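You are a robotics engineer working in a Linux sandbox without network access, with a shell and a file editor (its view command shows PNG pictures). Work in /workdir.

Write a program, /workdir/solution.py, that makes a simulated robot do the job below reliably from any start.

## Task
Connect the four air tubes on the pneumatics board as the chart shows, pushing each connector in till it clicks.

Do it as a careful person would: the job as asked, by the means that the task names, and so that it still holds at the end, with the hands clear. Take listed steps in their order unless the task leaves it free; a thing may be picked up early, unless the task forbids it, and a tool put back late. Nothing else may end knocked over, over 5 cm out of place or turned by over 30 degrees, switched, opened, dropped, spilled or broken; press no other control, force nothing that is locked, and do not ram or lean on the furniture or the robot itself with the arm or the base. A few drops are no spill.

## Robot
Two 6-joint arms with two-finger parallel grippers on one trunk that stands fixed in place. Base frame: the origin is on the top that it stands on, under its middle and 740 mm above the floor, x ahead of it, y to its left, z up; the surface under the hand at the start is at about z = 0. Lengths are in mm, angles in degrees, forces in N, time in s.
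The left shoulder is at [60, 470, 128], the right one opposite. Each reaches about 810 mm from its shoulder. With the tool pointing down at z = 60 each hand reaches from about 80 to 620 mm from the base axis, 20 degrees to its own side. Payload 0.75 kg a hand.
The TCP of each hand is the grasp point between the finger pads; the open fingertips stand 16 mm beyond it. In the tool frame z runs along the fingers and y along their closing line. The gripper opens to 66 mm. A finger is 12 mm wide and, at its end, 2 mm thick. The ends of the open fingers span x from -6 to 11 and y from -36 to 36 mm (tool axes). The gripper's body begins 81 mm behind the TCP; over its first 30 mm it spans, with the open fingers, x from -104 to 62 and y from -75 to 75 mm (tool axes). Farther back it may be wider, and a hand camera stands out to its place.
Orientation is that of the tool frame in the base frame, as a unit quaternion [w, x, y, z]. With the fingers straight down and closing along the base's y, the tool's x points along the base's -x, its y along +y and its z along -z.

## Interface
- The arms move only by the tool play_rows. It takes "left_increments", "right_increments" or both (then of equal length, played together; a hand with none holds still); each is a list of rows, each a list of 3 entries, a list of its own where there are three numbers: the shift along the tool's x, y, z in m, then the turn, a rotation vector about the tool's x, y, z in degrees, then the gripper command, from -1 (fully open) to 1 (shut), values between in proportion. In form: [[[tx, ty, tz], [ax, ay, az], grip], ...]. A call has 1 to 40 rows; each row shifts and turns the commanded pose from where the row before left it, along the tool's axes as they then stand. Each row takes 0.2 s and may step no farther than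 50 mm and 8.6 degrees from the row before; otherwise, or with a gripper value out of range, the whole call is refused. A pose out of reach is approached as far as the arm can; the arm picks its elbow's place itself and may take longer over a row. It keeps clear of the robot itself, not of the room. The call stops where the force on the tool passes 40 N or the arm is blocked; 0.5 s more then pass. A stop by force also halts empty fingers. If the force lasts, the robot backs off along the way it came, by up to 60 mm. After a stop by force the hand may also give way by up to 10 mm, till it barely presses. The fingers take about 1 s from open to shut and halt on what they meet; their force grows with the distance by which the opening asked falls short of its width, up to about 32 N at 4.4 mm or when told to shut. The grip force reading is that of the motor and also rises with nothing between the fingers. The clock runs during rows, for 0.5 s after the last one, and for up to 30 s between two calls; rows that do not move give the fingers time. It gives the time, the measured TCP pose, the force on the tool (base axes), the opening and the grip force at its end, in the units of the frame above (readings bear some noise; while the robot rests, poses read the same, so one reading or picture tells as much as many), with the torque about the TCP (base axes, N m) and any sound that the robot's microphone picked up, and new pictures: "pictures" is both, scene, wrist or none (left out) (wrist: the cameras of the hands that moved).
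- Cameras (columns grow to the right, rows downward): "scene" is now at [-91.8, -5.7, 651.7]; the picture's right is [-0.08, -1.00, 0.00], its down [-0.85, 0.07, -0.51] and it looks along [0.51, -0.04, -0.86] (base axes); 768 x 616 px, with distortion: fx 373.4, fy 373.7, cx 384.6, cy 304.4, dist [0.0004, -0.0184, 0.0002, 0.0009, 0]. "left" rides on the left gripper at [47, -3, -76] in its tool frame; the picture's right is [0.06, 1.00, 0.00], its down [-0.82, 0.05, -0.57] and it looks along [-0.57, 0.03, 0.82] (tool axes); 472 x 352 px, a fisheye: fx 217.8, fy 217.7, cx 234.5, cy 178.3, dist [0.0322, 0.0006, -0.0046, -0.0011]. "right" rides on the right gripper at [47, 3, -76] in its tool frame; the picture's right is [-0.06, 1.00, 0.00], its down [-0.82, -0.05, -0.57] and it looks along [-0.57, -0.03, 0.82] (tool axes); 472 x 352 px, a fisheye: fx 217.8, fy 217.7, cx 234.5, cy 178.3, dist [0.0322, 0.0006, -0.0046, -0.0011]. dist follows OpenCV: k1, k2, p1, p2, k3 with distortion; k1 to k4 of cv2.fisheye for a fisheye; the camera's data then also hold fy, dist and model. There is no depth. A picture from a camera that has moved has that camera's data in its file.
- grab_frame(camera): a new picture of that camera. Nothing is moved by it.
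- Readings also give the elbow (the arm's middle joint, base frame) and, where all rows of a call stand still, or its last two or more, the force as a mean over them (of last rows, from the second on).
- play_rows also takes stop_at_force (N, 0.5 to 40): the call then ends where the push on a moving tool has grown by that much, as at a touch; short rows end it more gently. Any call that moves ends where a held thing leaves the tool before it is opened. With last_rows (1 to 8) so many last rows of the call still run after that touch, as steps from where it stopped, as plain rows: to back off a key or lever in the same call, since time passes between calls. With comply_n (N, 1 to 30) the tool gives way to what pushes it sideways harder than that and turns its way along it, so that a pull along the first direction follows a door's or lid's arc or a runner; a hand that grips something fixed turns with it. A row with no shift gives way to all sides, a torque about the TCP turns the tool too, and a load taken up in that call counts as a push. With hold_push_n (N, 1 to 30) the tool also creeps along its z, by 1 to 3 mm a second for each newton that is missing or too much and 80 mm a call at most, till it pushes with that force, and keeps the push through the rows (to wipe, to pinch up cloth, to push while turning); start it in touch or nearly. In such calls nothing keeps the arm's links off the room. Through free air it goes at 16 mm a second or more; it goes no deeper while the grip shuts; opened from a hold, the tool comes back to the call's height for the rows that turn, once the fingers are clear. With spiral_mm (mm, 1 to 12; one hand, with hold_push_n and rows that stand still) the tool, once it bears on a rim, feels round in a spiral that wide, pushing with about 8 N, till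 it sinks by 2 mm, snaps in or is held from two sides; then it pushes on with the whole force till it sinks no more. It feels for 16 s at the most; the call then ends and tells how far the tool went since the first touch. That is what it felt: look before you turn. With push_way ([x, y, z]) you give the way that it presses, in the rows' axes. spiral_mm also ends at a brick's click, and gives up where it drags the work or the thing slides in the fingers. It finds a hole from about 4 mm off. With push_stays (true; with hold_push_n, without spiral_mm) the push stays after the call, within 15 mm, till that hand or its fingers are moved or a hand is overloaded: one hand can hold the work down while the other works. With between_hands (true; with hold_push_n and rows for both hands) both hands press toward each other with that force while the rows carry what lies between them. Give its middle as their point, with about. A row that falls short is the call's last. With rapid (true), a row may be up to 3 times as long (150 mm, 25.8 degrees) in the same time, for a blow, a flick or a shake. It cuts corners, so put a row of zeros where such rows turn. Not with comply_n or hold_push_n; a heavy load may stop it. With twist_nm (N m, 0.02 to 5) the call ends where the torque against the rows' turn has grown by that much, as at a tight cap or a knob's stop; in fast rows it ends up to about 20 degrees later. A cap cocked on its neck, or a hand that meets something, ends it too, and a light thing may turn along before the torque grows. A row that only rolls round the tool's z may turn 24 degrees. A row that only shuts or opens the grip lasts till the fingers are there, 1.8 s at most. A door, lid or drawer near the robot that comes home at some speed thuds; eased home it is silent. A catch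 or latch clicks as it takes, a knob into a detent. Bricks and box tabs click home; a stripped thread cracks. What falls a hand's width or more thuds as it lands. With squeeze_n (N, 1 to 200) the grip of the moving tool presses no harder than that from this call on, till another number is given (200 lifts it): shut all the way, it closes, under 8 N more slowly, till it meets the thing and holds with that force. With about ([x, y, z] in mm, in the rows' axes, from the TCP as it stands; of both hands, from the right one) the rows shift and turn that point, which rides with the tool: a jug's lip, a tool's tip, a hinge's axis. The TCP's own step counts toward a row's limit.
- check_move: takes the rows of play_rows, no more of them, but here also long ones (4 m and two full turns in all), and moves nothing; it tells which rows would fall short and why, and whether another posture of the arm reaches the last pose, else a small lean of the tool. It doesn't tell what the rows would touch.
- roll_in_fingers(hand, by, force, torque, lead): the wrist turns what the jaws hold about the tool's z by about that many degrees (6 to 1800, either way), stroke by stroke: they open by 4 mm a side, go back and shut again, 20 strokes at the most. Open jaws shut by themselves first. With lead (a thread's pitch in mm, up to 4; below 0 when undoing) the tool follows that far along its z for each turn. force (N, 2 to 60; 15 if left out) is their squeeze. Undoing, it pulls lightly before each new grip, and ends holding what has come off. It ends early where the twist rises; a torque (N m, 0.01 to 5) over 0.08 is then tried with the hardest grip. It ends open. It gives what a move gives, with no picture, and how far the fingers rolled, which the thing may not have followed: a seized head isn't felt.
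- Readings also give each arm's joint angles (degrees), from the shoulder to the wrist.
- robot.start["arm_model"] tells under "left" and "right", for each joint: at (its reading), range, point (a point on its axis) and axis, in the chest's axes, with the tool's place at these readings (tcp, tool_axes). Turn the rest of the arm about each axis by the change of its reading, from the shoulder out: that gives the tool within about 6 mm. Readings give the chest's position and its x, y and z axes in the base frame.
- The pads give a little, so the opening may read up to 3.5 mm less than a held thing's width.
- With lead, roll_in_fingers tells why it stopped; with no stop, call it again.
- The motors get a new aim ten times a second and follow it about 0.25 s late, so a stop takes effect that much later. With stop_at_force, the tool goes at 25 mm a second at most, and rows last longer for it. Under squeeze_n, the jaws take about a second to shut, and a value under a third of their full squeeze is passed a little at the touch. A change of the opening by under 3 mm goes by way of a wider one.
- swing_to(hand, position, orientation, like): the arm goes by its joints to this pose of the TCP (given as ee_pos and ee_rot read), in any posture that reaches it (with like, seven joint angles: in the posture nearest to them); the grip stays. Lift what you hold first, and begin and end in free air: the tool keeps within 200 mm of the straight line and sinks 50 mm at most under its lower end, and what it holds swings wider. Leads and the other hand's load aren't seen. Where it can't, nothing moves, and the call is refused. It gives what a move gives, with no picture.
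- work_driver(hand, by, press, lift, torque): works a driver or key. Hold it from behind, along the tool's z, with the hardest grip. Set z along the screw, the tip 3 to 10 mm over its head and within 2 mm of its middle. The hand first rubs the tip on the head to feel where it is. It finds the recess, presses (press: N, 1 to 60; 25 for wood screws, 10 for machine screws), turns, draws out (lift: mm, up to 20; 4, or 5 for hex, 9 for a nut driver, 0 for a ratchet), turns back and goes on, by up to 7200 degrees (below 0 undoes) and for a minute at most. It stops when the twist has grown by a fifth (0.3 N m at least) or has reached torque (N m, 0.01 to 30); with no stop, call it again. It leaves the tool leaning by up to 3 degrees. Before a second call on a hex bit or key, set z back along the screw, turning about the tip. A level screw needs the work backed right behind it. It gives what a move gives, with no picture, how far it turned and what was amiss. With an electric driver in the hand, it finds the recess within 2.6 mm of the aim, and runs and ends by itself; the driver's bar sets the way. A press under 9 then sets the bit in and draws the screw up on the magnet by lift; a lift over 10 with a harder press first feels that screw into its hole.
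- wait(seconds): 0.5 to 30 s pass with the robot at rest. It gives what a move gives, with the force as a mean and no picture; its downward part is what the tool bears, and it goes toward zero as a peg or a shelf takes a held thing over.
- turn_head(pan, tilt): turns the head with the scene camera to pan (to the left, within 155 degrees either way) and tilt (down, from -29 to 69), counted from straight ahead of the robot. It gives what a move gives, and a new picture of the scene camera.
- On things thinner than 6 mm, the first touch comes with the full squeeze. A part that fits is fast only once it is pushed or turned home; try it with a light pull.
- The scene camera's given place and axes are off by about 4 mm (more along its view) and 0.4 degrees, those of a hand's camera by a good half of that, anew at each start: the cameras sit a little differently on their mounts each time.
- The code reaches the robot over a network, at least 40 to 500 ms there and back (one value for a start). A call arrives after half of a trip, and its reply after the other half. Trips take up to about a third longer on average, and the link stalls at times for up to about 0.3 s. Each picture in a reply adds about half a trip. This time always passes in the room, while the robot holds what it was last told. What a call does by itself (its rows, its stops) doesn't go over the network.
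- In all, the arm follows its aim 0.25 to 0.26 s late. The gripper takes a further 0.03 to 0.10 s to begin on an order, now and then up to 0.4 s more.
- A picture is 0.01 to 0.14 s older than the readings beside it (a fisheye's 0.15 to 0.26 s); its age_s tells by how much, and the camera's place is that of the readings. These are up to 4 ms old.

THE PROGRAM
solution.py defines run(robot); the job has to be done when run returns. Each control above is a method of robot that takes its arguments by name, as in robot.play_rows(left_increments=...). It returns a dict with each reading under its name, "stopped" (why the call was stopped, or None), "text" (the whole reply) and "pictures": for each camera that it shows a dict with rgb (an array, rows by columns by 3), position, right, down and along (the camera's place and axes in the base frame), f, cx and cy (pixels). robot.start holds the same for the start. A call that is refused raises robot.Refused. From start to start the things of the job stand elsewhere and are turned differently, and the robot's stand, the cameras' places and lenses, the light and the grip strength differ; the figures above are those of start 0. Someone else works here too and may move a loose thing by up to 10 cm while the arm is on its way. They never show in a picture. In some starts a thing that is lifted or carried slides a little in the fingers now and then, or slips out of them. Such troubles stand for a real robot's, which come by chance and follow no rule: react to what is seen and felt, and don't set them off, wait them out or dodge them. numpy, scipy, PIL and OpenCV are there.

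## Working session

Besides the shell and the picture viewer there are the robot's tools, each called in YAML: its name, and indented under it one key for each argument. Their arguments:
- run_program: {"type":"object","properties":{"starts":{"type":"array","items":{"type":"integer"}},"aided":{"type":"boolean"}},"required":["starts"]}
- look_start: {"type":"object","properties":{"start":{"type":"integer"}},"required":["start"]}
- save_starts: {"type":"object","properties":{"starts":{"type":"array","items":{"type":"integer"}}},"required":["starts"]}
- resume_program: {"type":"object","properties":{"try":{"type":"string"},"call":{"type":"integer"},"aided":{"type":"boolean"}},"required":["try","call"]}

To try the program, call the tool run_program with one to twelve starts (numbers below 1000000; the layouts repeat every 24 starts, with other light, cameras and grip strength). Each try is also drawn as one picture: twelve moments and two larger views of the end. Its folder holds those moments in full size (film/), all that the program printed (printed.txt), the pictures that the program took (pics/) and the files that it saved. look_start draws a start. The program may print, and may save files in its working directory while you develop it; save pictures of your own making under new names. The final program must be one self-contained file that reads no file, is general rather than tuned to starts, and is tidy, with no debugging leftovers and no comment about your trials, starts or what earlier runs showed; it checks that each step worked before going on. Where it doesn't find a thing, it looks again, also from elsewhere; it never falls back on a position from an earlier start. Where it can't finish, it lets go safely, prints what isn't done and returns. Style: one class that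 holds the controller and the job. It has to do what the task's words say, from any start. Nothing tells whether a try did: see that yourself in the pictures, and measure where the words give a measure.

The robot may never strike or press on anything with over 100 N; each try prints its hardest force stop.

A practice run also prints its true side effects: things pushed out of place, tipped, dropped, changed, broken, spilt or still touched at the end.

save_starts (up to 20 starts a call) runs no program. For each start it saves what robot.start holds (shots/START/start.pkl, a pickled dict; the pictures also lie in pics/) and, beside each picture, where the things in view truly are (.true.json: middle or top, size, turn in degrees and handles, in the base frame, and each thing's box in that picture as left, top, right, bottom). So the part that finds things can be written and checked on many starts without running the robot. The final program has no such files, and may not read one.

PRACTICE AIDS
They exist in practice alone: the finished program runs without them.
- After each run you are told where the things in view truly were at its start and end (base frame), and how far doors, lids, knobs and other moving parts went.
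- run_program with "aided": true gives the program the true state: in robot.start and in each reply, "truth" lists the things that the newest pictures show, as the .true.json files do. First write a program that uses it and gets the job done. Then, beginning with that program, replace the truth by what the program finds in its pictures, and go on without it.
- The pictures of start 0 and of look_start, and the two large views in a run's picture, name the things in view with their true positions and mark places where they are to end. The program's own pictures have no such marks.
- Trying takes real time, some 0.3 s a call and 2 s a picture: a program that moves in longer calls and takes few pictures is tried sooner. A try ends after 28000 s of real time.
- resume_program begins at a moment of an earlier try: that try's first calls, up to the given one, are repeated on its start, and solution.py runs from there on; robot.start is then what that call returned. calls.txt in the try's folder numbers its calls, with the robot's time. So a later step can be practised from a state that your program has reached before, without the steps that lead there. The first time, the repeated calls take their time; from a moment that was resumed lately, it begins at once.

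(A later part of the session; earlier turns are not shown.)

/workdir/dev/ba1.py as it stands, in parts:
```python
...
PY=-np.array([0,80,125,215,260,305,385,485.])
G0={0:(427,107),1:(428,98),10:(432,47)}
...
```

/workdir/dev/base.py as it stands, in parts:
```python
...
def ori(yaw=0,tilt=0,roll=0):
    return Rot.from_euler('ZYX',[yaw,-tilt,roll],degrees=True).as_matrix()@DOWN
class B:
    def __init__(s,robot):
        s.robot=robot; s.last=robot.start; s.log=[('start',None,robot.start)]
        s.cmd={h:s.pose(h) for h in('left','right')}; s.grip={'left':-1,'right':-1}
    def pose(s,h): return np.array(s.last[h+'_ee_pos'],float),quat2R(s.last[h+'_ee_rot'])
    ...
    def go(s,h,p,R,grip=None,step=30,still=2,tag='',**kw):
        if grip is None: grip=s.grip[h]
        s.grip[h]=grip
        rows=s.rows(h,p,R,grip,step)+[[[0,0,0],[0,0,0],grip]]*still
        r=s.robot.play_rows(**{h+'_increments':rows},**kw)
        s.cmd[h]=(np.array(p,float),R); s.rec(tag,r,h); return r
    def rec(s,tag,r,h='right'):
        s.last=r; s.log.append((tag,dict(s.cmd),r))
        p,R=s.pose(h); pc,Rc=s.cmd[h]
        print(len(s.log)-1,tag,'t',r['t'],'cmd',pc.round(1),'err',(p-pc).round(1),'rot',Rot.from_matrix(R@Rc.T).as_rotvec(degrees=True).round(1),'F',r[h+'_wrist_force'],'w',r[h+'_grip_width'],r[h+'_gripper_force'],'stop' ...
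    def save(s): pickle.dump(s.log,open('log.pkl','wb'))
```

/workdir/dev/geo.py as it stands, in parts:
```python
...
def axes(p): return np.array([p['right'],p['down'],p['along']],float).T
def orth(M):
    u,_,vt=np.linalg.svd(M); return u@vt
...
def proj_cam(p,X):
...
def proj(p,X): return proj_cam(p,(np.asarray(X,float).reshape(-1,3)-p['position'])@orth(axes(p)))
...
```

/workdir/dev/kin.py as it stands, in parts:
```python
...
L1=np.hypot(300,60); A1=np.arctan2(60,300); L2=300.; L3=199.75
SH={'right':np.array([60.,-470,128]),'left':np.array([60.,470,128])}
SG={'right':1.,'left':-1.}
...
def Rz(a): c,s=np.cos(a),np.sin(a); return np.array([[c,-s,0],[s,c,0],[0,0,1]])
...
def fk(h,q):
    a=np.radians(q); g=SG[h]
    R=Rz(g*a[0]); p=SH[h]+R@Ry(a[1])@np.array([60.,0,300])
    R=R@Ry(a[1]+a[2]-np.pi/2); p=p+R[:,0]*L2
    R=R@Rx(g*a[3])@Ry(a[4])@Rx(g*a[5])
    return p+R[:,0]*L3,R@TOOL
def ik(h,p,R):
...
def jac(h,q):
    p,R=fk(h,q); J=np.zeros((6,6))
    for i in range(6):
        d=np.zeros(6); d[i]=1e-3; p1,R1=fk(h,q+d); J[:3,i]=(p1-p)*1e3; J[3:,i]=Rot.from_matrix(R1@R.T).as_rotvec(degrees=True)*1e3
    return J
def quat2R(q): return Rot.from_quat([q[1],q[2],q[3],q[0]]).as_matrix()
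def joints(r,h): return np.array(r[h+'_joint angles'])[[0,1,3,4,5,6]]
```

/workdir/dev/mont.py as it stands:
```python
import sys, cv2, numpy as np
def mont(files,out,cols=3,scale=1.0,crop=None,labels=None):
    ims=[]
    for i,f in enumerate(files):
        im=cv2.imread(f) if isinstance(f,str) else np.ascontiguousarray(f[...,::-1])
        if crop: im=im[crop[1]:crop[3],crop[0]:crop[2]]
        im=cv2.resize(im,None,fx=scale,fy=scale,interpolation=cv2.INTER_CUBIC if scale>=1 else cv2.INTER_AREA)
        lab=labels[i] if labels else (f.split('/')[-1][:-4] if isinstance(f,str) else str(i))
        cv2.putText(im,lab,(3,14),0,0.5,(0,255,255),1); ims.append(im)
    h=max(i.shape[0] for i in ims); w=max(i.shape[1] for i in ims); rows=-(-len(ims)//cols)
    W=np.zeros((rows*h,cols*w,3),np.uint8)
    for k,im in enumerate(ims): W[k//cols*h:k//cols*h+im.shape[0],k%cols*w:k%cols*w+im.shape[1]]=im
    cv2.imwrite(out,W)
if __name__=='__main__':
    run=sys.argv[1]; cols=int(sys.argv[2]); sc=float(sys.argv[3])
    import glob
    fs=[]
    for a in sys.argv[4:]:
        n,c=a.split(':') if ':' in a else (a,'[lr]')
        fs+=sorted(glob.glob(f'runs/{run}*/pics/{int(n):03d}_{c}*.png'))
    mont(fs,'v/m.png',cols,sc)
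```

View /workdir/v/m.png

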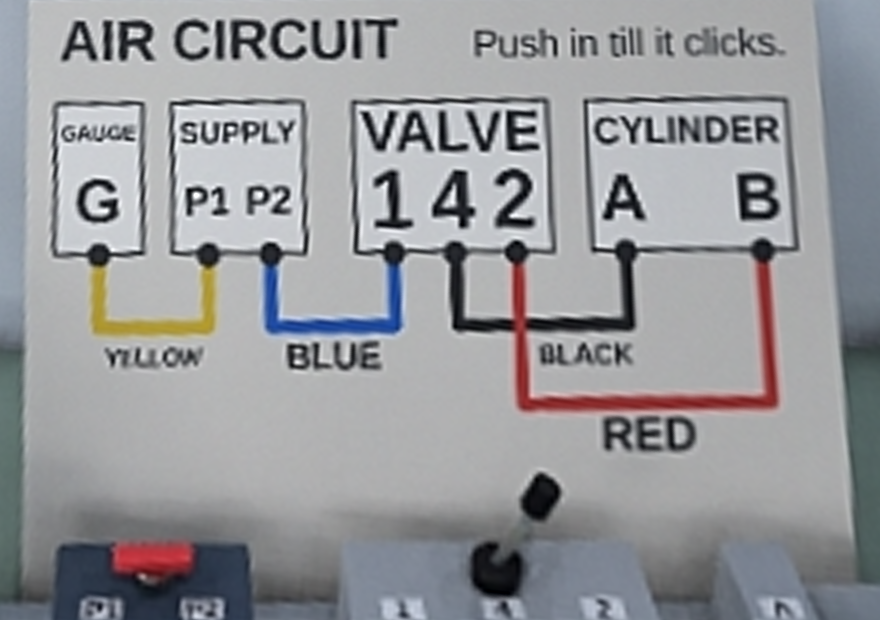

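```bash
cd /workdir; cat > dev/ba2.py <<'EOF'
from ba1 import *
data=pickle.load(open('dev/ba1.pkl','rb'))
a=np.radians(28)
def chart(c,U,V):
    U=np.asarray(U,float);V=np.asarray(V,float)
    X=np.stack([V*np.sin(np.radians(c[3])),-U,V*np.cos(np.radians(c[3]))+2],-1)
    return X@Rz(np.radians(c[2])).T+[c[0],c[1],0]
U,V=np.meshgrid(np.arange(-240,240,1.),np.arange(320,0,-1.))
C={0:np.array([503,-130,0,28.]),1:np.array([504,-140,.5,28.]),10:np.array([508,-190,0,28.])}
p=pickle.load(open('shots/1/start.pkl','rb'))['pictures']['scene']
uv=proj(p,chart(C[1],U,V).reshape(-1,3)).astype(np.float32).reshape(*U.shape,2)
ref=cv2.remap(p['rgb'],uv[...,0],uv[...,1],cv2.INTER_CUBIC).astype(np.float32)
ref=cv2.GaussianBlur(ref,(0,0),1.0)
F=[(u,v) for u in range(-170,190,38) for v in (120,160,200,240)]
F=[(u,v) for u,v in F if ref[320-v-22:320-v+22,u+240-22:u+240+22].std()>22 and not(v==120 and u<0)]
FU=np.array(F,float)
def cam(d,x):
    p=d['p']; tcp=np.array(d['r'][d['h']+'_ee_pos']); Dm=Rot.from_rotvec(x[3:],degrees=True).as_matrix()
    return tcp+Dm@(p['position']-tcp)+x[:3],Dm@orth(axes(p))
def pr(d,x,X):
    o,R=cam(d,x); return proj_cam(d['p'],(X-o)@R)
def chart_obs(d,rad):
    uv=pr(d,d['x'],chart(C[d['s']],U,V).reshape(-1,3)).astype(np.float32).reshape(*U.shape,2)
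    im=cv2.remap(d['p']['rgb'],uv[...,0],uv[...,1],cv2.INTER_CUBIC).astype(np.float32); out=[]
    im=np.pad(im,((40,40),(40,40),(0,0)))
    for k,(u,v) in enumerate(F):
        i,j=320-v,u+240; T=ref[i-22:i+23,j-22:j+23]; W=im[i+40-22-rad:i+40+23+rad,j+40-22-rad:j+40+23+rad]
        m=cv2.matchTemplate(W,T,cv2.TM_CCOEFF_NORMED); y,x=np.unravel_index(m.argmax(),m.shape)
        if m[y,x]<0.8 or min(x,y)==0 or max(x,y)==2*rad: continue
        dx=0.5*(m[y,x-1]-m[y,x+1])/(m[y,x-1]-2*m[y,x]+m[y,x+1]); dy=0.5*(m[y-1,x]-m[y+1,x])/(m[y-1,x]-2*m[y,x]+m[y+1,x])
        out.append((k,pr(d,d['x'],chart(C[d['s']],[u+x+dx-rad],[v-(y+dy-rad)]))[0]))
    return out
data=[d for d in data if len(d['obs'])>=3]
S=[0,1,10]
def unpack(z):
    g={'G':dict(zip(S,z[:9].reshape(3,3))),'C':dict(zip(S,z[9:21].reshape(3,4))),'py':np.r_[0,z[21:28]],'px':np.r_[0,z[28:35]],'pz':z[35],'off':z[36],'F':z[37:37+2*len(F)].reshape(-1,2)}
    return g,z[37+2*len(F):].reshape(-1,6)
def model(g,d):
    G=g['G'][d['s']]; ports=np.c_[g['px'],g['py'],np.full(8,g['pz'])]@Rz(np.radians(G[2])).T+[G[0],G[1],0]
    return np.r_[ports,[x+g['off']*a for c,x,a in d['conn']]],chart(g['C'][d['s']],g['F'][:,0],g['F'][:,1])
def res(z,per=False):
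    g,xs=unpack(z); out=[]
    for d,x in zip(data,xs):
        P,Q=model(g,d); X=np.array([P[i] for i,_ in d['obs']]+[Q[k] for k,_ in d['co']]); O=np.array([o for _,o in d['obs']]+[o for _,o in d['co']])
        w=np.r_[[1.0 if i<8 else 0.6 for i,_ in d['obs']],np.full(len(d['co']),1.5)]
        out.append(np.r_[((pr(d,x,X)-O)*w[:,None]).ravel(),x[:3]/30,x[3:]/15])
    out.append(((g['F']-FU)/1.0).ravel())
    return out if per else np.concatenate(out)
if __name__=='__main__':
  z=np.r_[np.array([[*G0[s],0] for s in S]).ravel(),np.array([C[s] for s in S]).ravel(),PY[1:],np.zeros(7),36,-4,FU.ravel(),np.array([d['x'] for d in data]).ravel()]
  from scipy.sparse import lil_matrix
  for rad in (30,12,5):
    for d in data: d['co']=chart_obs(d,rad)
    per=res(z,True); n0=37+2*len(F); J=lil_matrix((sum(map(len,per)),len(z))); k=0
    for i,r in enumerate(per):
        J[k:k+len(r),:n0]=1
        if i<len(data): J[k:k+len(r),n0+6*i:n0+6*i+6]=1
        k+=len(r)
    r=least_squares(res,z,jac_sparsity=J,loss='soft_l1',f_scale=0.5,x_scale='jac',max_nfev=25,tr_options={'atol':1e-10,'btol':1e-10}); z=r.x; g,xs=unpack(z)
    for d,x in zip(data,xs): d['x']=x
    C.update(g['C'])
    print(rad,np.median(abs(r.fun)),{k:v for k,v in g.items() if k!='F'})
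  for d,r in zip(data,res(z,True)): d['rms']=r.std()
  pickle.dump((data,g),open('dev/ba2.pkl','wb'))
EOF
cd dev && sed -i 's#^import sys; sys.path.insert(0,.dev.)#import sys; sys.path.insert(0,"dev")#' ba1.py && cd .. && time python3 dev/ba2.py; python3 -c "
import sys; sys.path.insert(0,'dev')
from ba1 import *
data,g=pickle.load(open('dev/ba2.pkl','rb'))
for d in data:
    if len(d['co'])>=4 and len(d['obs'])>=5: print(d['s'],d['h'][0],len(d['obs']),len(d['co']),'%.1f'%d['rms'],d['x'].round(1),joints(d['r'],d['h']).round(0))
"
```

```text
30 0.13633409978116617 {'G': {0: array([425.01, 104.45,  -0.16]), 1: array([420.71, 102.67,   0.51]), 10: array([422.4 ,  52.04,  -0.05])}, 'C': {0: array([ 505.26, -129.4 ,    0.2 ,   29.52]), 1: array([ 507.59, -141.4 ,    0.51,   29.25]), 10: array([ 506.86, -182.65,    0.04,   29.06])}, 'py': array([   0.  ,  -79.2 , -123.54, -213.73, -258.3 , -302.78, -383.34, -481.6 ]), 'px': array([ 0.  , -2.09, -1.85,  0.19,  0.38,  1.09,  1.44,  0.73]), 'pz': np.float64(39.908603370457314), 'off': np.float64(-3.763628321164523)}
12 0.07632873970309362 {'G': {0: array([422.46, 104.38,   0.36]), 1: array([426.21, 104.02,  -1.54]), 10: array([421.1 ,  53.71,   0.53])}, 'C': {0: array([ 503.19, -129.61,    0.1 ,   30.78]), 1: array([ 504.96, -141.32,    0.47,   30.81]), 10: array([ 503.39, -180.01,    0.11,   30.65])}, 'py': array([   0.  ,  -79.34, -124.02, -213.86, -258.51, -302.83, -383.58, -482.24]), 'px': array([ 0.  , -1.03, -0.99, -0.07, -0.44, -0.76, -0.11, -1.09]), 'pz': np.float64(39.113576002572955), 'off': np.float64(-4.590229707032882)}
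5 0.0697069233567369 {'G': {0: array([422.5 , 104.38,   0.39]), 1: array([426.86, 104.11,  -1.69]), 10: array([421.1 ,  53.76,   0.62])}, 'C': {0: array([ 502.96, -129.66,    0.09,   30.93]), 1: array([ 504.75, -141.35,    0.47,   30.96]), 10: array([ 503.13, -179.96,    0.1 ,   30.79])}, 'py': array([   0.  ,  -79.35, -124.05, -213.88, -258.54, -302.73, -383.62, -482.35]), 'px': array([ 0.  , -1.08, -1.07, -0.2 , -0.63, -0.98, -0.7 , -1.52]), 'pz': np.float64(39.025315184344045), 'off': np.float64(-4.617163391352634)}
0 r 5 23 0.2 [ 6.1  6.7 -4.2  0.3  3.2  1.4] [ 13. -21. 145.  46.  35. -39.]
0 r 6 9 0.2 [ 7.7  0.8 -5.6 -1.   3.2  0.3] [ 18. -12. 125.  24.  61.   5.]
0 r 5 16 0.1 [ 9.  -1.4 -5.3 -1.6  3.1  0.2] [ 26. -10. 116.  19.  66.   4.]
0 r 7 26 0.1 [14.4 -4.5 -2.8 -1.4  1.6 -1.4] [ 57. -21. 124. -13.  52.  42.]
0 r 7 20 0.3 [ 9.  -2.1 -3.9 -1.5  2.2 -0.4] [ 54. -11. 135.  -1.  28.  42.]
0 r 7 22 0.1 [10.6 -2.8 -3.9 -1.5  2.4 -0.2] [ 55. -16. 125.   6.  38.  29.]
0 r 8 20 0.2 [14.6 -7.3  1.1 -2.   0.7 -1.4] [ 64.  14.  81. -10.  94.  84.]
0 r 6 9 0.6 [ 9.9 -4.1 -3.  -1.8  2.2 -0.7] [57. 12. 99. -2. 46. 47.]
0 r 7 20 0.1 [12.1 -7.6  4.4 -1.3 -0.  -1.7] [ 72.  37.  56. -28. 104.  95.]
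0 r 7 24 0.2 [12.9 -8.   2.1 -1.7  0.3 -1.6] [ 73.  28.  80. -24.  72. 101.]
0 r 7 27 0.1 [13.2 -7.8  2.5 -1.6  0.4 -1.7] [ 73.  32.  62. -19.  89.  91.]
0 r 6 22 0.2 [12.5 -6.5 -2.  -2.   1.  -1.8] [63. 41. 38. -8. 99. 66.]
0 r 6 12 0.2 [ 12.  -10.6  -2.5  -2.5   0.9  -1. ] [ 66.  58.  17.  -8. 115.  86.]
0 r 5 9 0.2 [13.4 -4.6 -2.7 -1.6  1.6 -1.3] [ 68.  22.  76. -11.  55.  57.]
0 r 5 10 0.3 [11.5 -6.1 -3.9 -1.5  1.  -1.8] [ 66.  44.  36. -14.  84.  57.]
0 l 7 16 0.5 [ 7.3 -7.9 -3.8  3.4 -1.7 -4.6] [ 50.   2. 121. -10.  28.  42.]
0 l 6 25 0.1 [  1.4 -10.7  -6.7   3.   -1.7  -5.2] [ 44.   3. 121.  26.  19. -17.]
0 l 7 18 0.1 [12.7 -5.9  2.2  3.  -2.4 -3.3] [ 70.   8. 100. -32.  60.  69.]
0 l 6 16 0.2 [10.3 -4.2 -1.8  3.2 -2.4 -3.6] [ 63.  23.  89. -19.  54.  62.]
0 l 8 27 0.3 [  6.3 -11.1   2.9   2.6  -2.9  -3.8] [ 71.  22. 105. -57.  34.  97.]
0 l 6 26 0.1 [10.9 -6.8  3.7  2.7 -2.7 -2.8] [ 76.  20.  85. -37.  61.  66.]
0 l 5 25 0.1 [ 6.5 -7.6 -2.1  3.  -2.9 -3.2] [ 64.  21.  89. -18.  34.  52.]
1 r 6 27 0.2 [-2.7  7.2  2.1  1.7  1.6 -0.5] [ 55. -20. 120.  -7.  56.  38.]
1 r 6 19 0.2 [-1.2  6.5  4.1  1.7  1.3 -1.3] [ 53. -12. 132.   6.  34.  38.]
1 r 6 21 0.2 [-0.2  5.   5.5  1.7  1.4 -0.9] [ 53. -15. 122.  11.  43.  26.]
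1 r 6 14 0.1 [ 0.3  8.5 -0.9  2.   2.4 -0.2] [62. 15. 76. -6. 98. 82.]
1 r 6 10 0.2 [-0.8  5.4  2.8  1.7  1.7 -0.9] [56. 12. 96.  3. 50. 46.]
1 r 5 22 0.1 [-0.4  6.7 -5.1  1.8  2.6  0.2] [ 70.  38.  50. -24. 108.  92.]
1 r 5 27 0.3 [-1.4  7.5 -2.   1.7  2.5 -0. ] [ 72.  33.  58. -15.  93.  89.]
1 r 6 12 0.1 [0.9 6.2 3.9 2.1 1.6 0.1] [ 62.  47.  24.  -5. 107.  65.]
1 r 6 12 0.1 [ 1.1  6.1 -1.5  1.9  2.2  0.4] [ 63.  52.  18.  -5. 113.  74.]
1 l 6 11 0.1 [ 3.3 -0.5 -0.9 -0.1  1.9  1.4] [ 51.   2. 121. -11.  28.  43.]
1 l 6 20 0.1 [ 2.1 -1.6 -2.6 -0.2  2.5  0.8] [ 44.   3. 121.  26.  19. -17.]
1 l 6 14 0.1 [ 6.4  0.7  2.1 -0.6  1.1  1.9] [ 70.   8. 100. -32.  60.  70.]
1 l 6 11 0.1 [ 5.   0.4  1.3 -0.2  1.3  1.7] [ 63.  23.  89. -20.  54.  62.]
1 l 6 22 0.2 [ 3.4 -1.1  1.6 -0.8  1.6  1.4] [ 71.  22. 105. -57.  34.  96.]
1 l 5 26 0.1 [ 6.1  1.   3.3 -0.8  1.2  1.8] [ 76.  20.  84. -37.  61.  66.]
10 r 6 22 0.2 [ 3.4 11.7 -7.  -0.4  2.2 -1.3] [ 15. -19. 151.  71.  21. -72.]
10 r 5 16 0.2 [ 8.7  7.8 -8.7 -1.2  0.4 -2.9] [ 22. -15. 132.  19.  45.   3.]
10 r 6 25 0.2 [ 9.8  9.1 -7.5 -0.8 -0.2 -3.2] [ 32. -16. 125.  11.  51.   7.]
10 r 5 16 0.2 [ 7.3 17.2  4.1  3.7 -0.  -1.1] [ 67. -20. 134. -38.  43.  64.]
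10 r 6 19 0.2 [ 6.8 15.1 -0.9  2.  -0.4 -2. ] [ 60.  -7. 126. -17.  42.  46.]
10 r 6 12 0.2 [ 2.2 17.3  3.2  2.6  1.3 -1.1] [ 62. -14. 134. -22.  25.  50.]
10 r 5 18 0.2 [ 8.1  7.8  1.8  4.  -4.5 -1.4] [ 76.  37.  67. -39.  96. 105.]
10 r 6 24 0.2 [ 7.3 11.   0.8  4.  -3.1 -2.3] [ 78.  32.  73. -32.  80. 101.]
10 r 5 17 0.2 [ 7.1  8.5 -2.   2.7 -2.6 -3.4] [ 70.  34.  57. -22.  84.  73.]
10 l 5 11 0.4 [ 5.9  6.7 -6.   3.2  2.5 -1.6] [ 50.   2. 121. -11.  28.  42.]
10 l 6 13 0.2 [12.1  9.5 -1.8  3.7  1.9 -0.3] [ 69.   8. 100. -32.  60.  68.]
10 l 6 27 0.1 [13.7  9.6 -2.2  3.7  1.4  0.1] [ 75.  20.  84. -37.  61.  66.]
10 l 5 29 0.2 [11.9  7.6 -7.4  3.6  1.4 -1. ] [ 64.  21.  89. -18.  34.  52.]
real	2m1.499s
user	2m20.040s
sys	0m0.926s
```

```bash
cd /workdir; cat > dev/ba3.py <<'EOF'
from ba1 import *
import ba2
from ba2 import chart,FU,F
data,g=pickle.load(open('dev/ba2.pkl','rb'))
data=[d for d in data if d['rms']<0.35 and len(d['co'])>=4]
keys=sorted({(d['s'],d['h']) for d in data}); S=[0,1,10]
def grav(h,q):
    a=np.radians(q); r1=L1*np.sin(a[1]+A1); r2=L2*np.sin(a[1]+a[2]); p,R=fk(h,q)
    ex=np.array([np.cos(SG[h]*a[0]),np.sin(SG[h]*a[0]),0]); r3=R[:,2]@ex*100
    J=jac(h,q); 
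    return np.array([(2.0*r1+1.1*r2+0.8*r3)/800,(1.1*r2+0.8*r3)/400,-np.cross(J[3:,3],R[:,2])[2],-np.cross(J[3:,4],R[:,2])[2],-np.cross(J[3:,5],R[:,0])[2]])
for d in data:
    r=d['r'];h=d['h']; p=np.array(r[h+'_ee_pos']); R=quat2R(r[h+'_ee_rot']); d['q']=joints(r,h)
    d['g']=grav(h,d['q']); d['o']=R.T@(d['p']['position']-p); d['Rc']=R.T@orth(axes(d['p'])); d['P0']=fk(h,d['q']); d['Pr']=(p,R)
NK=6+6+5+6
def cam(d,k):
    q=d['q']+k[:6]; q[1:]+=k[12:17]*d['g']; p,R=fk(d['h'],q)
    p=p+d['Pr'][0]-d['P0'][0]; R=R@d['P0'][1].T@d['Pr'][1]
    B=Rot.from_rotvec(k[20:23],degrees=True).as_matrix(); p=SH[d['h']]+B@(p-SH[d['h']])+k[17:20]; R=B@R
    return p+R@(d['o']+k[6:9]),R@Rot.from_rotvec(k[9:12],degrees=True).as_matrix()@d['Rc']
def unpack(z):
    n=37+2*len(F)
    g={'G':dict(zip(S,z[:9].reshape(3,3))),'C':dict(zip(S,z[9:21].reshape(3,4))),'py':np.r_[0,z[21:28]],'px':np.r_[0,z[28:35]],'pz':z[35],'off':z[36],'F':z[37:n].reshape(-1,2)}
    return g,dict(zip(keys,z[n:].reshape(-1,NK)))
def run(sig):
  def res(z,per=False):
    g,K=unpack(z); out=[]
    for d in data:
        P,Q=ba2.model(g,d); X=np.array([P[i] for i,_ in d['obs']]+[Q[k] for k,_ in d['co']]); O=np.array([o for _,o in d['obs']]+[o for _,o in d['co']])
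        w=np.r_[[1.0 if i<8 else 0.6 for i,_ in d['obs']],np.full(len(d['co']),1.0)]
        o,R=cam(d,K[d['s'],d['h']])
        out.append(((proj_cam(d['p'],(X-o)@R)-O)*w[:,None]).ravel())
    if per: return out
    out.append(((g['F']-FU)/2.0).ravel()); out+=[k/sig*0.5 for k in K.values()]
    return np.concatenate(out)
  z=np.r_[np.array([g['G'][s] for s in S]).ravel(),np.array([g['C'][s] for s in S]).ravel(),g['py'][1:],g['px'][1:],g['pz'],g['off'],g['F'].ravel(),np.zeros(NK*len(keys))]
  r=least_squares(res,z,loss='soft_l1',f_scale=0.7,x_scale='jac',max_nfev=14); g1,K=unpack(r.x)
  print('rms',np.median([x.std() for x in res(r.x,True)]),{k:v for k,v in g1.items() if k!='F'})
  for k in keys: print(k,'off',K[k][:6],'cam',K[k][6:12],'sag',K[k][12:17],'base',K[k][17:])
  return g1,K,res(r.x,True)
if __name__=='__main__':
  g1,K,R=run(np.r_[[3]*6,[3]*3,[.5]*3,[2]*5,[1e-2]*6])
  pickle.dump((g1,K),open('dev/ba3.pkl','wb'))
  print(np.array([x.std() for x in R]))
EOF
time python3 dev/ba3.py
```

```text
rms 1.3567799105930956 {'G': {0: array([420.38, 105.97,   0.28]), 1: array([426.71, 104.32,  -1.79]), 10: array([422.55,  42.48,   2.3 ])}, 'C': {0: array([ 505.1 , -127.8 ,    0.82,   30.71]), 1: array([ 502.19, -141.64,    0.47,   30.23]), 10: array([ 506.44, -178.84,    0.48,   30.82])}, 'py': array([   0.  ,  -78.53, -123.6 , -213.88, -258.54, -299.61, -383.62, -487.1 ]), 'px': array([ 0.  , -2.05, -1.53, -0.2 , -0.63, -3.22, -0.7 ,  3.64]), 'pz': np.float64(37.42314664208019), 'off': np.float64(-7.384413140299251)}
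(0, 'left') off [ 0.23  0.03  0.01 -1.02  0.27 -1.46] cam [-2.58 -2.11  1.11  0.11  0.03  1.25] sag [-0.01  0.02 -3.16  1.47  2.76] base [-0.   -0.   -0.    0.01 -0.   -0.05]
(0, 'right') off [-0.1   0.16  0.26 -0.55  0.63  0.14] cam [-5.23 -1.17  2.27  0.29  0.1   0.13] sag [-0.05  0.32 -1.78  1.48  0.53] base [ 0.01  0.   -0.   -0.01  0.02 -0.  ]
(1, 'left') off [-0.09  0.02  0.01 -0.04  0.22  0.74] cam [-0.68  0.09  1.13  0.07  0.15 -0.7 ] sag [ 0.    0.01 -0.3   0.75  0.32] base [ 0.   -0.    0.   -0.01  0.01  0.01]
(1, 'right') off [-0.01 -0.01 -0.1   1.23 -0.41  0.01] cam [ 1.36  0.94 -0.01 -0.59  0.07 -0.01] sag [ 0.23 -0.11  3.33 -0.3  -1.11] base [ 0.   -0.   -0.    0.02  0.02 -0.02]
(10, 'left') off [-0.29  0.07  0.1   0.37  1.52 -0.42] cam [-2.57  0.34  2.66 -1.33  0.23  0.46] sag [0.09 0.15 1.12 1.59 1.99] base [ 0.   -0.    0.    0.    0.    0.02]
(10, 'right') off [ 0.07  0.1  -0.05 -0.57 -0.17  0.67] cam [-1.3  -0.16  2.45 -0.54 -0.01  0.52] sag [-0.12 -0.06 -1.35 -0.79  0.42] base [-0.    0.01 -0.    0.    0.01  0.02]
[2.01 4.27 1.41 1.3  1.63 1.99 0.87 1.28 1.18 0.66 0.95 0.82 0.73 1.99 1.44 1.73 0.89 1.63 1.39 0.72 1.27 1.16 1.49 0.8  1.32 0.36 0.73 3.38 0.85 0.79 0.5  0.47 0.62 0.68 1.55 0.89 0.84 0.92 0.76
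 1.55 1.33 0.69 0.81 0.64 0.81 0.97 0.96 0.72 0.59 5.21 2.34 4.94 2.47 2.85 2.41 2.71 2.15 4.29 3.42 2.82 3.92 2.8  3.06 3.54 2.72 5.02 3.34 0.6  2.21 1.75 1.46 1.73]
real	0m30.184s
user	0m32.179s
sys	0m0.216s
```

```bash
cd /workdir; cat > dev/ba4.py <<'EOF'
from ba3 import *
def fit(sig,show=True):
  K={}
  for k in keys:
    D=[d for d in data if (d['s'],d['h'])==k and len(d['obs'])>=4]
    def res(z):
        out=[]
        for d in D:
            o,R=cam(d,z); o1,R1=ba2.cam(d,d['x']); 
            t=d['Rc'].T@(-d['o'])*1.6
            out.append(np.r_[(o+R@t-o1-R1@t)/1.0,Rot.from_matrix(R@R1.T).as_rotvec(degrees=True)/0.3])
        return np.r_[np.ravel(out),z/sig]
    r=least_squares(res,np.zeros(NK)); z=r.x; e=r.fun[:-NK].reshape(-1,6)*[1,1,1,.3,.3,.3]; K[k]=z
    if show: print(k,len(D),'res',np.sqrt((e**2).mean(0)),'off',z[:6].round(1),'cam',z[6:12].round(1),'sag',z[12:17].round(1),'base',z[17:].round(1))
  return K
if __name__=='__main__':
  fit(np.r_[[3]*6,[2]*3,[.3]*3,[1e-3]*5,[1e-2]*6]); print()
  fit(np.r_[[3]*6,[2]*3,[.3]*3,[2]*5,[1e-2]*6]); print()
  fit(np.r_[[3]*6,[10]*3,[3]*3,[2]*5,[1e-2]*6]); print()
EOF
time python3 dev/ba4.py
```

```text
(0, 'left') 8 res [0.99 0.63 1.21 0.18 0.23 0.23] off [ 0.7  1.1 -1.3 -3.3  1.3 -2.2] cam [-5.5 -0.9  3.5  0.5  0.3  0. ] sag [-0.  0. -0.  0. -0.] base [ 0. -0.  0. -0.  0. -0.]
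(0, 'right') 15 res [1.39 1.86 2.03 0.38 0.27 0.29] off [-0.2  0.7 -0.4 -0.9  2.1  1.1] cam [-11.8   0.3   0.7  -0.5   0.8  -0. ] sag [-0.  0.  0.  0. -0.] base [ 0.  0. -0.  0.  0. -0.]
(1, 'left') 7 res [1.07 0.75 1.19 0.16 0.24 0.09] off [-0.   0.2 -0.2 -0.6  0.6  2.3] cam [-4.4  0.5  0.2  0.5  1.1 -0. ] sag [-0. -0. -0.  0. -0.] base [ 0. -0.  0. -0.  0.  0.]
(1, 'right') 13 res [0.79 0.79 1.3  0.14 0.18 0.22] off [-0.6  0.1  0.   2.  -1.3 -0.2] cam [ 0.4  2.9 -2.3  0.1  0.8 -0.1] sag [-0. -0.  0. -0. -0.] base [-0.  0.  0.  0.  0. -0.]
(10, 'left') 4 res [1.15 0.62 0.8  0.12 0.29 0.14] off [-1.   0.9 -1.1  0.6  3.1 -3.1] cam [-4.9  1.4  1.7  0.5  0.8  0. ] sag [ 0.  0. -0.  0. -0.] base [ 0. -0.  0. -0.  0.  0.]
(10, 'right') 17 res [0.74 0.88 1.45 0.28 0.29 0.15] off [ 1.6  0.2 -0.2 -3.1 -1.3  6.2] cam [-6.9  2.8  7.8 -0.   0.9  0. ] sag [ 0. -0.  0. -0. -0.] base [-0.  0. -0.  0.  0.  0.]

(0, 'left') 8 res [1.03 0.59 0.89 0.21 0.23 0.12] off [ 0.7  1.7 -1.5 -3.2  1.3 -2.3] cam [-4.9 -0.6  3.5  0.4  0.3  0. ] sag [-0.6  0.  -0.3  0.2 -1.1] base [ 0. -0.  0. -0.  0. -0.]
(0, 'right') 15 res [1.26 1.58 1.63 0.47 0.25 0.22] off [-0.4  1.5 -1.  -0.9  2.5  0.7] cam [-10.    0.3   1.2  -0.6   0.5  -0. ] sag [-0.7 -0.   0.6  0.4 -1.4] base [ 0.  0. -0.  0.  0. -0.]
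(1, 'left') 7 res [1.04 0.76 0.9  0.16 0.24 0.09] off [-0.2  0.8  0.   0.3  0.3  1.7] cam [-3.4  0.8  0.3  0.3  0.9 -0. ] sag [-0.7 -0.7 -1.1  1.2  0.8] base [ 0. -0.  0. -0.  0.  0.]
(1, 'right') 13 res [0.77 0.64 1.19 0.11 0.16 0.2 ] off [-0.6  0.3  0.7  1.9 -1.  -0.3] cam [ 0.8  3.2 -2.  -0.   0.8 -0.1] sag [-0.2 -1.   0.7 -0.1 -0.9] base [-0.  0.  0.  0.  0. -0.]
(10, 'left') 4 res [1.03 0.7  0.46 0.14 0.2  0.11] off [-1.3  0.6 -2.2  2.1  2.7 -3.7] cam [-4.1  0.9  1.7  0.2  0.6  0. ] sag [ 0.2  1.2 -2.4  0.7  1.4] base [ 0. -0.  0. -0.  0.  0.]
(10, 'right') 17 res [0.71 0.92 1.38 0.21 0.28 0.11] off [ 1.6  0.2  0.3 -3.3 -1.1  6.2] cam [-5.9  3.   8.1 -0.1  1.   0. ] sag [-0.  -0.7  0.4 -0.5 -1. ] base [ 0.  0. -0.  0.  0.  0.]

(0, 'left') 8 res [0.91 0.52 0.98 0.21 0.2  0.11] off [ 0.8  1.3 -1.3 -3.4  1.3 -1.2] cam [-6.1  0.1  4.1  0.5  0.4  1. ] sag [-0.4  0.2  0.   0.1 -1.4] base [ 0. -0.  0. -0.  0. -0.]
(0, 'right') 15 res [1.17 1.64 1.59 0.46 0.23 0.22] off [-0.2  1.3 -0.8 -0.9  2.4  0.5] cam [-11.7   0.4   1.   -0.6   0.6   0.4] sag [-0.5  0.1  0.7  0.4 -1.4] base [ 0.  0. -0.  0.  0. -0.]
(1, 'left') 7 res [0.91 0.65 0.7  0.21 0.16 0.1 ] off [-0.1  0.4 -0.1 -0.4  0.4  1.2] cam [-3.5  0.4  0.5  0.4  1.5 -1. ] sag [-0.4 -0.4 -1.   0.5 -0. ] base [ 0. -0. -0. -0.  0.  0.]
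(1, 'right') 13 res [0.82 0.63 1.18 0.1  0.15 0.18] off [-0.6  0.2  0.5  1.8 -1.1 -0.1] cam [ 1.   3.1 -2.3  0.   1.  -0.2] sag [-0.1 -0.7  0.4 -0.4 -1. ] base [-0. -0. -0.  0.  0. -0.]
(10, 'left') 4 res [0.55 0.35 0.16 0.1  0.11 0.18] off [-0.7  0.5 -1.3  0.4  3.  -1.4] cam [-7.4  2.9  2.5  0.6  1.2  1.2] sag [ 0.1  0.7 -0.6  0.  -0.3] base [ 0.  0.  0. -0.  0.  0.]
(10, 'right') 17 res [0.66 0.95 1.29 0.22 0.25 0.12] off [ 1.7 -0.2  0.4 -3.4 -1.2  3.2] cam [-6.8  5.2  9.  -0.   1.2  3.1] sag [ 0.2 -0.6  0.3 -0.5 -1.3] base [ 0.  0. -0.  0.  0.  0.]

real	0m6.181s
user	0m6.327s
sys	0m0.132s
```

```bash
cd /workdir; python3 - <<'EOF'
import re
s=open('dev/base.py').read()
s=s.replace("        print(len(s.log)-1,tag,","        print(len(s.log)-1,tag,").replace("'stop',r['stopped'],r.get('sound',''))","[(k,r[k]) for k in r if not k.startswith(('left_','right_','chest','head','right joints','left joints','hardest','stops so')) and k not in('t','text','truth','pictures','stopped')] or '',file=s.out)")
s=s.replace("s.robot=robot;","s.robot=robot; s.out=open('out.txt','w',buffering=1);")
s+='''    def settle(s,h,p,R,tol=0.7,n=6,tag='set'):
        qd=ik(h,p,R)
        for k in range(n):
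            pm,Rm=s.pose(h)
            if np.linalg.norm(pm-p)<tol: break
            qc=ik(h,*s.cmd[h])+(qd-ik(h,pm,Rm))*(1 if k else 1)
            s.go(h,*fk(h,qc),still=0,pictures='none',tag=tag+str((pm-p).round(1)))
'''
open('dev/base.py','w').write(s)
EOF
cat > dev/e4.py <<'EOF'
def run(robot):
    b=B(robot); h='right'
    try:
        R=ori(22,30); a=np.array([np.cos(np.radians(22)),np.sin(np.radians(22)),0]); l=np.array([-a[1],a[0],0])
        b.cmd[h]=(np.array([335.9,-75.9,16]),R); b.grip[h]=0
        p=b.cmd[h][0]-a*12+l*4
        b.go(h,p+[0,0,12],R,pictures='none')
        b.go(h,p+[0,0,-1],R,pictures='wrist')
        b.go(h,p+[0,0,-1],R,grip=1,still=3,pictures='wrist',tag='close')
        b.go(h,p+[0,0,50],R,pictures='both',tag='lift')
        R=ori(1,32)
        p=np.array([360,-196,65.]); b.go(h,p,R,pictures='both')
        p=np.array([370,-196,54.]); b.go(h,p,R,pictures='none'); b.settle(h,p,R); b.rec('pic',robot.grab_frame(camera='right')|{k:v for k,v in b.last.items() if k!='pictures'})
    finally: b.save()
EOF
cat dev/kin.py dev/base.py dev/e4.py > solution.py
```

```text
(no output)
```

resume_program:
  try: "runs/005_start0"
  call: 98
  aided: true

```text
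start 0: the program ran to its end; ended at 110 s after 8 calls; force stops 0; side effects: pn red tube b is still touched; picture: runs/007_start0/film.png
truly, at the start (base frame, mm): yellow air tube middle [196.0, -210.0, 3.0]; yellow connector middle [296.0, -172.0, 7.0], turned -84.0 degrees; yellow connector middle [302.0, -226.0, 7.0], turned -85.0 degrees; blue air tube middle [252.0, 51.0, 3.0]; blue connector middle [349.0, 95.0, 7.0], turned -80.0 degrees; blue connector middle [358.0, 42.0, 7.0], turned -80.0 degrees; black air tube middle [294.0, -242.0, 3.0]; black connector middle [371.0, -168.0, 7.0], turned -61.0 degrees; black connector middle [397.0, -216.0, 7.0], turned -61.0 degrees; red air tube middle [242.0, -85.0, 3.0]; red connector middle [327.0, -21.0, 7.0], turned -68.0 degrees; red connector middle [348.0, -71.0, 7.0], turned -68.0 degrees; exhaust silencer middle [420.0, 334.0, 32.0], turned -90.0 degrees; valve terminal leaflet middle [587.0, 570.0, 133.0], turned -90.0 degrees; solenoid coil middle [341.0, 352.0, 14.0], turned -90.0 degrees; exhaust silencer middle [420.0, 282.0, 32.0], turned -90.0 degrees
truly, at the end (base frame, mm): yellow air tube middle [196.0, -210.0, 3.0]; yellow connector middle [296.0, -172.0, 7.0], turned -84.0 degrees; yellow connector middle [302.0, -226.0, 7.0], turned -85.0 degrees; blue air tube middle [252.0, 51.0, 3.0]; blue connector middle [349.0, 95.0, 7.0], turned -80.0 degrees; blue connector middle [358.0, 42.0, 7.0], turned -80.0 degrees; black air tube middle [294.0, -242.0, 3.0]; black connector middle [371.0, -168.0, 7.0], turned -61.0 degrees; black connector middle [397.0, -216.0, 7.0], turned -61.0 degrees; red air tube middle [276.0, -147.0, 14.0]; red connector middle [326.0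, -21.0, 6.0], turned -40.0 degrees; red connector middle [395.0, -200.0, 43.0], turned -90.0 degrees; circuit chart middle [599.0, -130.0, 133.0], turned -90.0 degrees; exhaust silencer middle [420.0, 334.0, 32.0], turned -90.0 degrees; valve terminal leaflet middle [587.0, 570.0, 133.0], turned -90.0 degrees; solenoid coil middle [341.0, 352.0, 14.0], turned -90.0 degrees
```

```bash
cd /workdir; cat runs/007_start0/out.txt | cut -c1-200; cat > dev/show.py <<'EOF'
import sys; sys.path.insert(0,'dev')
from mont import *
import glob
run=sys.argv[1]; cols=int(sys.argv[2]); sc=float(sys.argv[3]); kind=sys.argv[4]
fs=sorted(glob.glob(f'runs/{run}*/pics/*_{kind}*.png'))
fs=[f for f in fs if '/000_' not in f]
if len(sys.argv)>5: fs=eval('fs[%s]'%sys.argv[5]) if ':' in sys.argv[5] else [fs[int(i)] for i in sys.argv[5].split(',')]
crop=eval(sys.argv[6]) if len(sys.argv)>6 else None
mont(fs,'v/m.png',cols,sc,crop)
print(len(fs))
EOF
python3 dev/show.py 007 3 1.3 r
```

```text
1  t 100.6 cmd [323.3 -76.7  28. ] err [ 3.8 -2.4 -7.8] rot [-1.2 -0.2 -0.1] F [5.7, 8.5, -4.3] w 33.2 0.1 
2  t 101.8 cmd [323.3 -76.7  15. ] err [ 4.2 -1.3  3.1] rot [-0.2 -0.9 -0.3] F [1.3, 2.8, 5.2] w 33.2 0.0 
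3 close t 103.8 cmd [323.3 -76.7  15. ] err [2.3 0.8 3. ] rot [ 0.1 -0.6  0.2] F [-0.9, -0.5, 4.0] w 11.4 31.5 
4 lift t 105.4 cmd [323.3 -76.7  66. ] err [ -0.9  -6.5 -12.9] rot [-1.9  0.4 -0.2] F [-0.2, -0.8, -6.4] w 11.4 32.1 
5  t 107.6 cmd [ 360. -196.   65.] err [ 0.2  2.5 -4.5] rot [-0.6  0.2  0.4] F [4.9, 9.6, -3.2] w 11.4 31.9 
6  t 109.0 cmd [ 370. -196.   54.] err [-2.  -0.7 -0.7] rot [-0.7 -0.1  0.2] F [-5.1, -4.6, 1.8] w 11.4 32.2 
7 set[-2.  -0.7 -0.7] t 109.9 cmd [ 372.  -195.3   54.7] err [-2.3 -1.  -1.1] rot [-0.8 -0.1  0.3] F [-4.5, -4.5, 0.1] w 11.4 32.3 
8 pic t 109.9 cmd [ 372.  -195.3   54.7] err [-2.3 -1.  -1.1] rot [-0.8 -0.1  0.3] F [-4.5, -4.5, 0.1] w 11.4 32.3 [('taken', '')]
5
```

View /workdir/v/m.png

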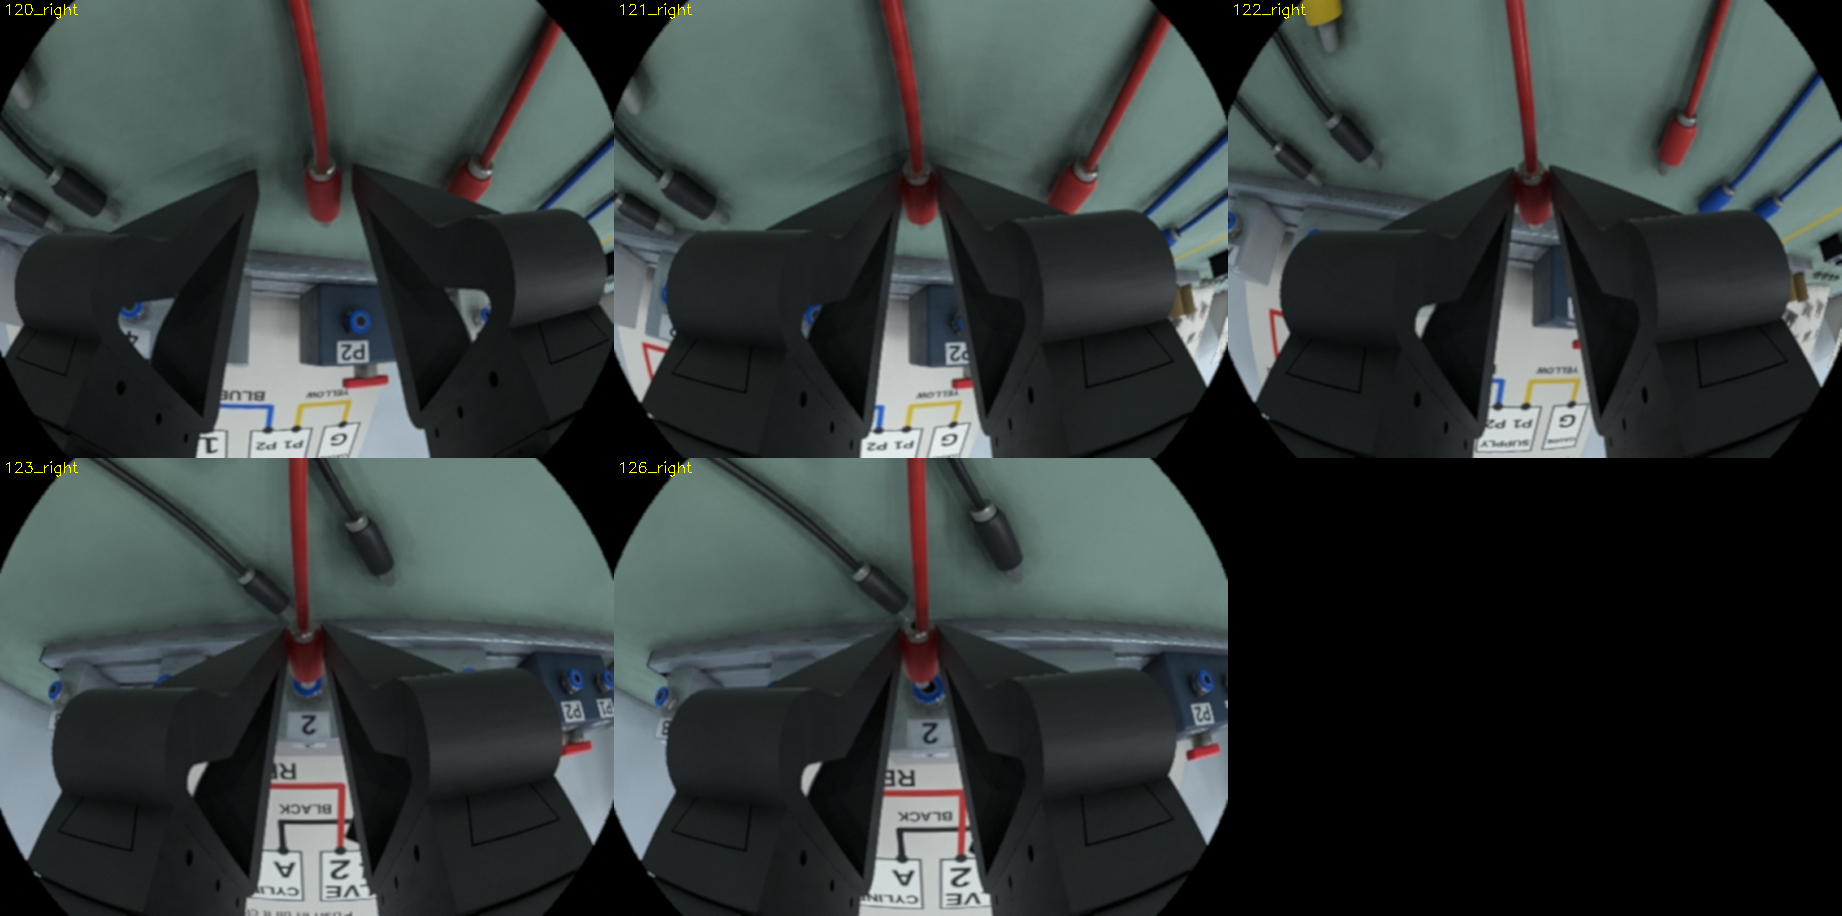

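```bash
cd /workdir; python3 dev/show.py 007 5 4 r : "(195,105,280,225)"; python3 -c "
import pickle
L=pickle.load(open('runs/007_start0/log.pkl','rb'))
for l in L: print([ (t['centre'],t['yaw'],t['tilt']) for t in l[2]['truth'] if t['name']=='red connector'], l[2]['right_ee_pos'])
"
```

```text
5
[([327.0, -21.0, 7.0], -68.0, 90), ([348.0, -71.0, 7.0], -68.0, 90)] [337.4, -74.8, 19.0]
[([327.0, -21.0, 7.0], -68.0, 90), ([348.0, -71.0, 7.0], -68.0, 90)] [327.1, -79.1, 20.2]
[([327.0, -21.0, 7.0], -68.0, 90), ([348.0, -71.0, 7.0], -68.0, 90)] [327.5, -78.0, 18.1]
[([327.0, -21.0, 7.0], -68.0, 90), ([349.0, -75.0, 7.0], -69.0, 90)] [325.6, -75.9, 18.0]
[([327.0, -20.0, 6.0], -68.0, 90), ([345.0, -83.0, 41.0], -70.0, 88)] [322.4, -83.2, 53.1]
[([326.0, -20.0, 6.0], -43.0, 90), ([385.0, -199.0, 50.0], -90.0, 91)] [360.2, -193.5, 60.5]
[([326.0, -21.0, 6.0], -41.0, 90), ([392.0, -202.0, 43.0], -90.0, 92)] [368.0, -196.7, 53.3]
[([326.0, -21.0, 6.0], -41.0, 90), ([394.0, -202.0, 43.0], -90.0, 92)] [369.7, -196.3, 53.6]
[([326.0, -21.0, 6.0], -41.0, 90), ([394.0, -202.0, 43.0], -90.0, 92)] [369.7, -196.3, 53.6]
```

View /workdir/v/m.png

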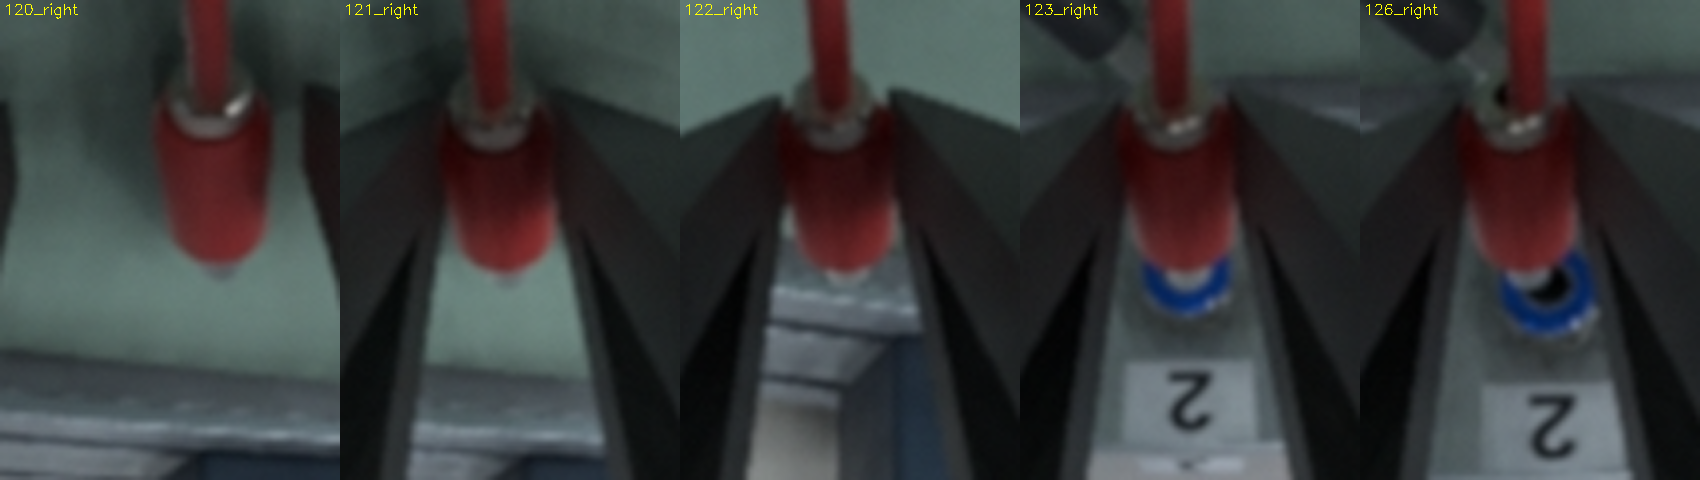

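```bash
cd /workdir; cat >> dev/base.py <<'EOF'
    def conn(s,colour,near):
        T=[t for t in s.last['truth'] if t['name']==colour+' connector']
        t=min(T,key=lambda t:np.linalg.norm(np.array(t['centre'])-near)); return np.array(t['centre']),t['yaw'],t['tilt']
    def tservo(s,h,colour,goal,n=6,tol=0.9):
        for k in range(n):
            c=s.conn(colour,goal)[0]; e=goal-c
            if abs(e).max()<tol: break
            s.go(h,s.cmd[h][0]+e,s.cmd[h][1],still=0,pictures='wrist',tag='ts'+str(c))
EOF
cat > dev/e5.py <<'EOF'
def run(robot):
    b=B(robot); h='right'
    try:
        R=ori(1,32); b.cmd[h]=(np.array([372,-195.3,54.7]),R); b.grip[h]=1
        goal=np.array([399,-198.5,39])
        b.tservo(h,'red',goal)
        for k in range(14):
            r=b.go(h,b.cmd[h][0]+[2.5,0,0],R,still=0,pictures='wrist',tag='push'+str(b.conn('red',goal)))
            if r['stopped']: break
        print(b.conn('red',goal),file=b.out)
    finally: b.save()
EOF
cat dev/kin.py dev/base.py dev/e5.py > solution.py; tail -3 runs/007_start0/calls.txt
```

```text
104 109.0 s play_rows
105 109.9 s play_rows
106 110.1 s grab_frame
```

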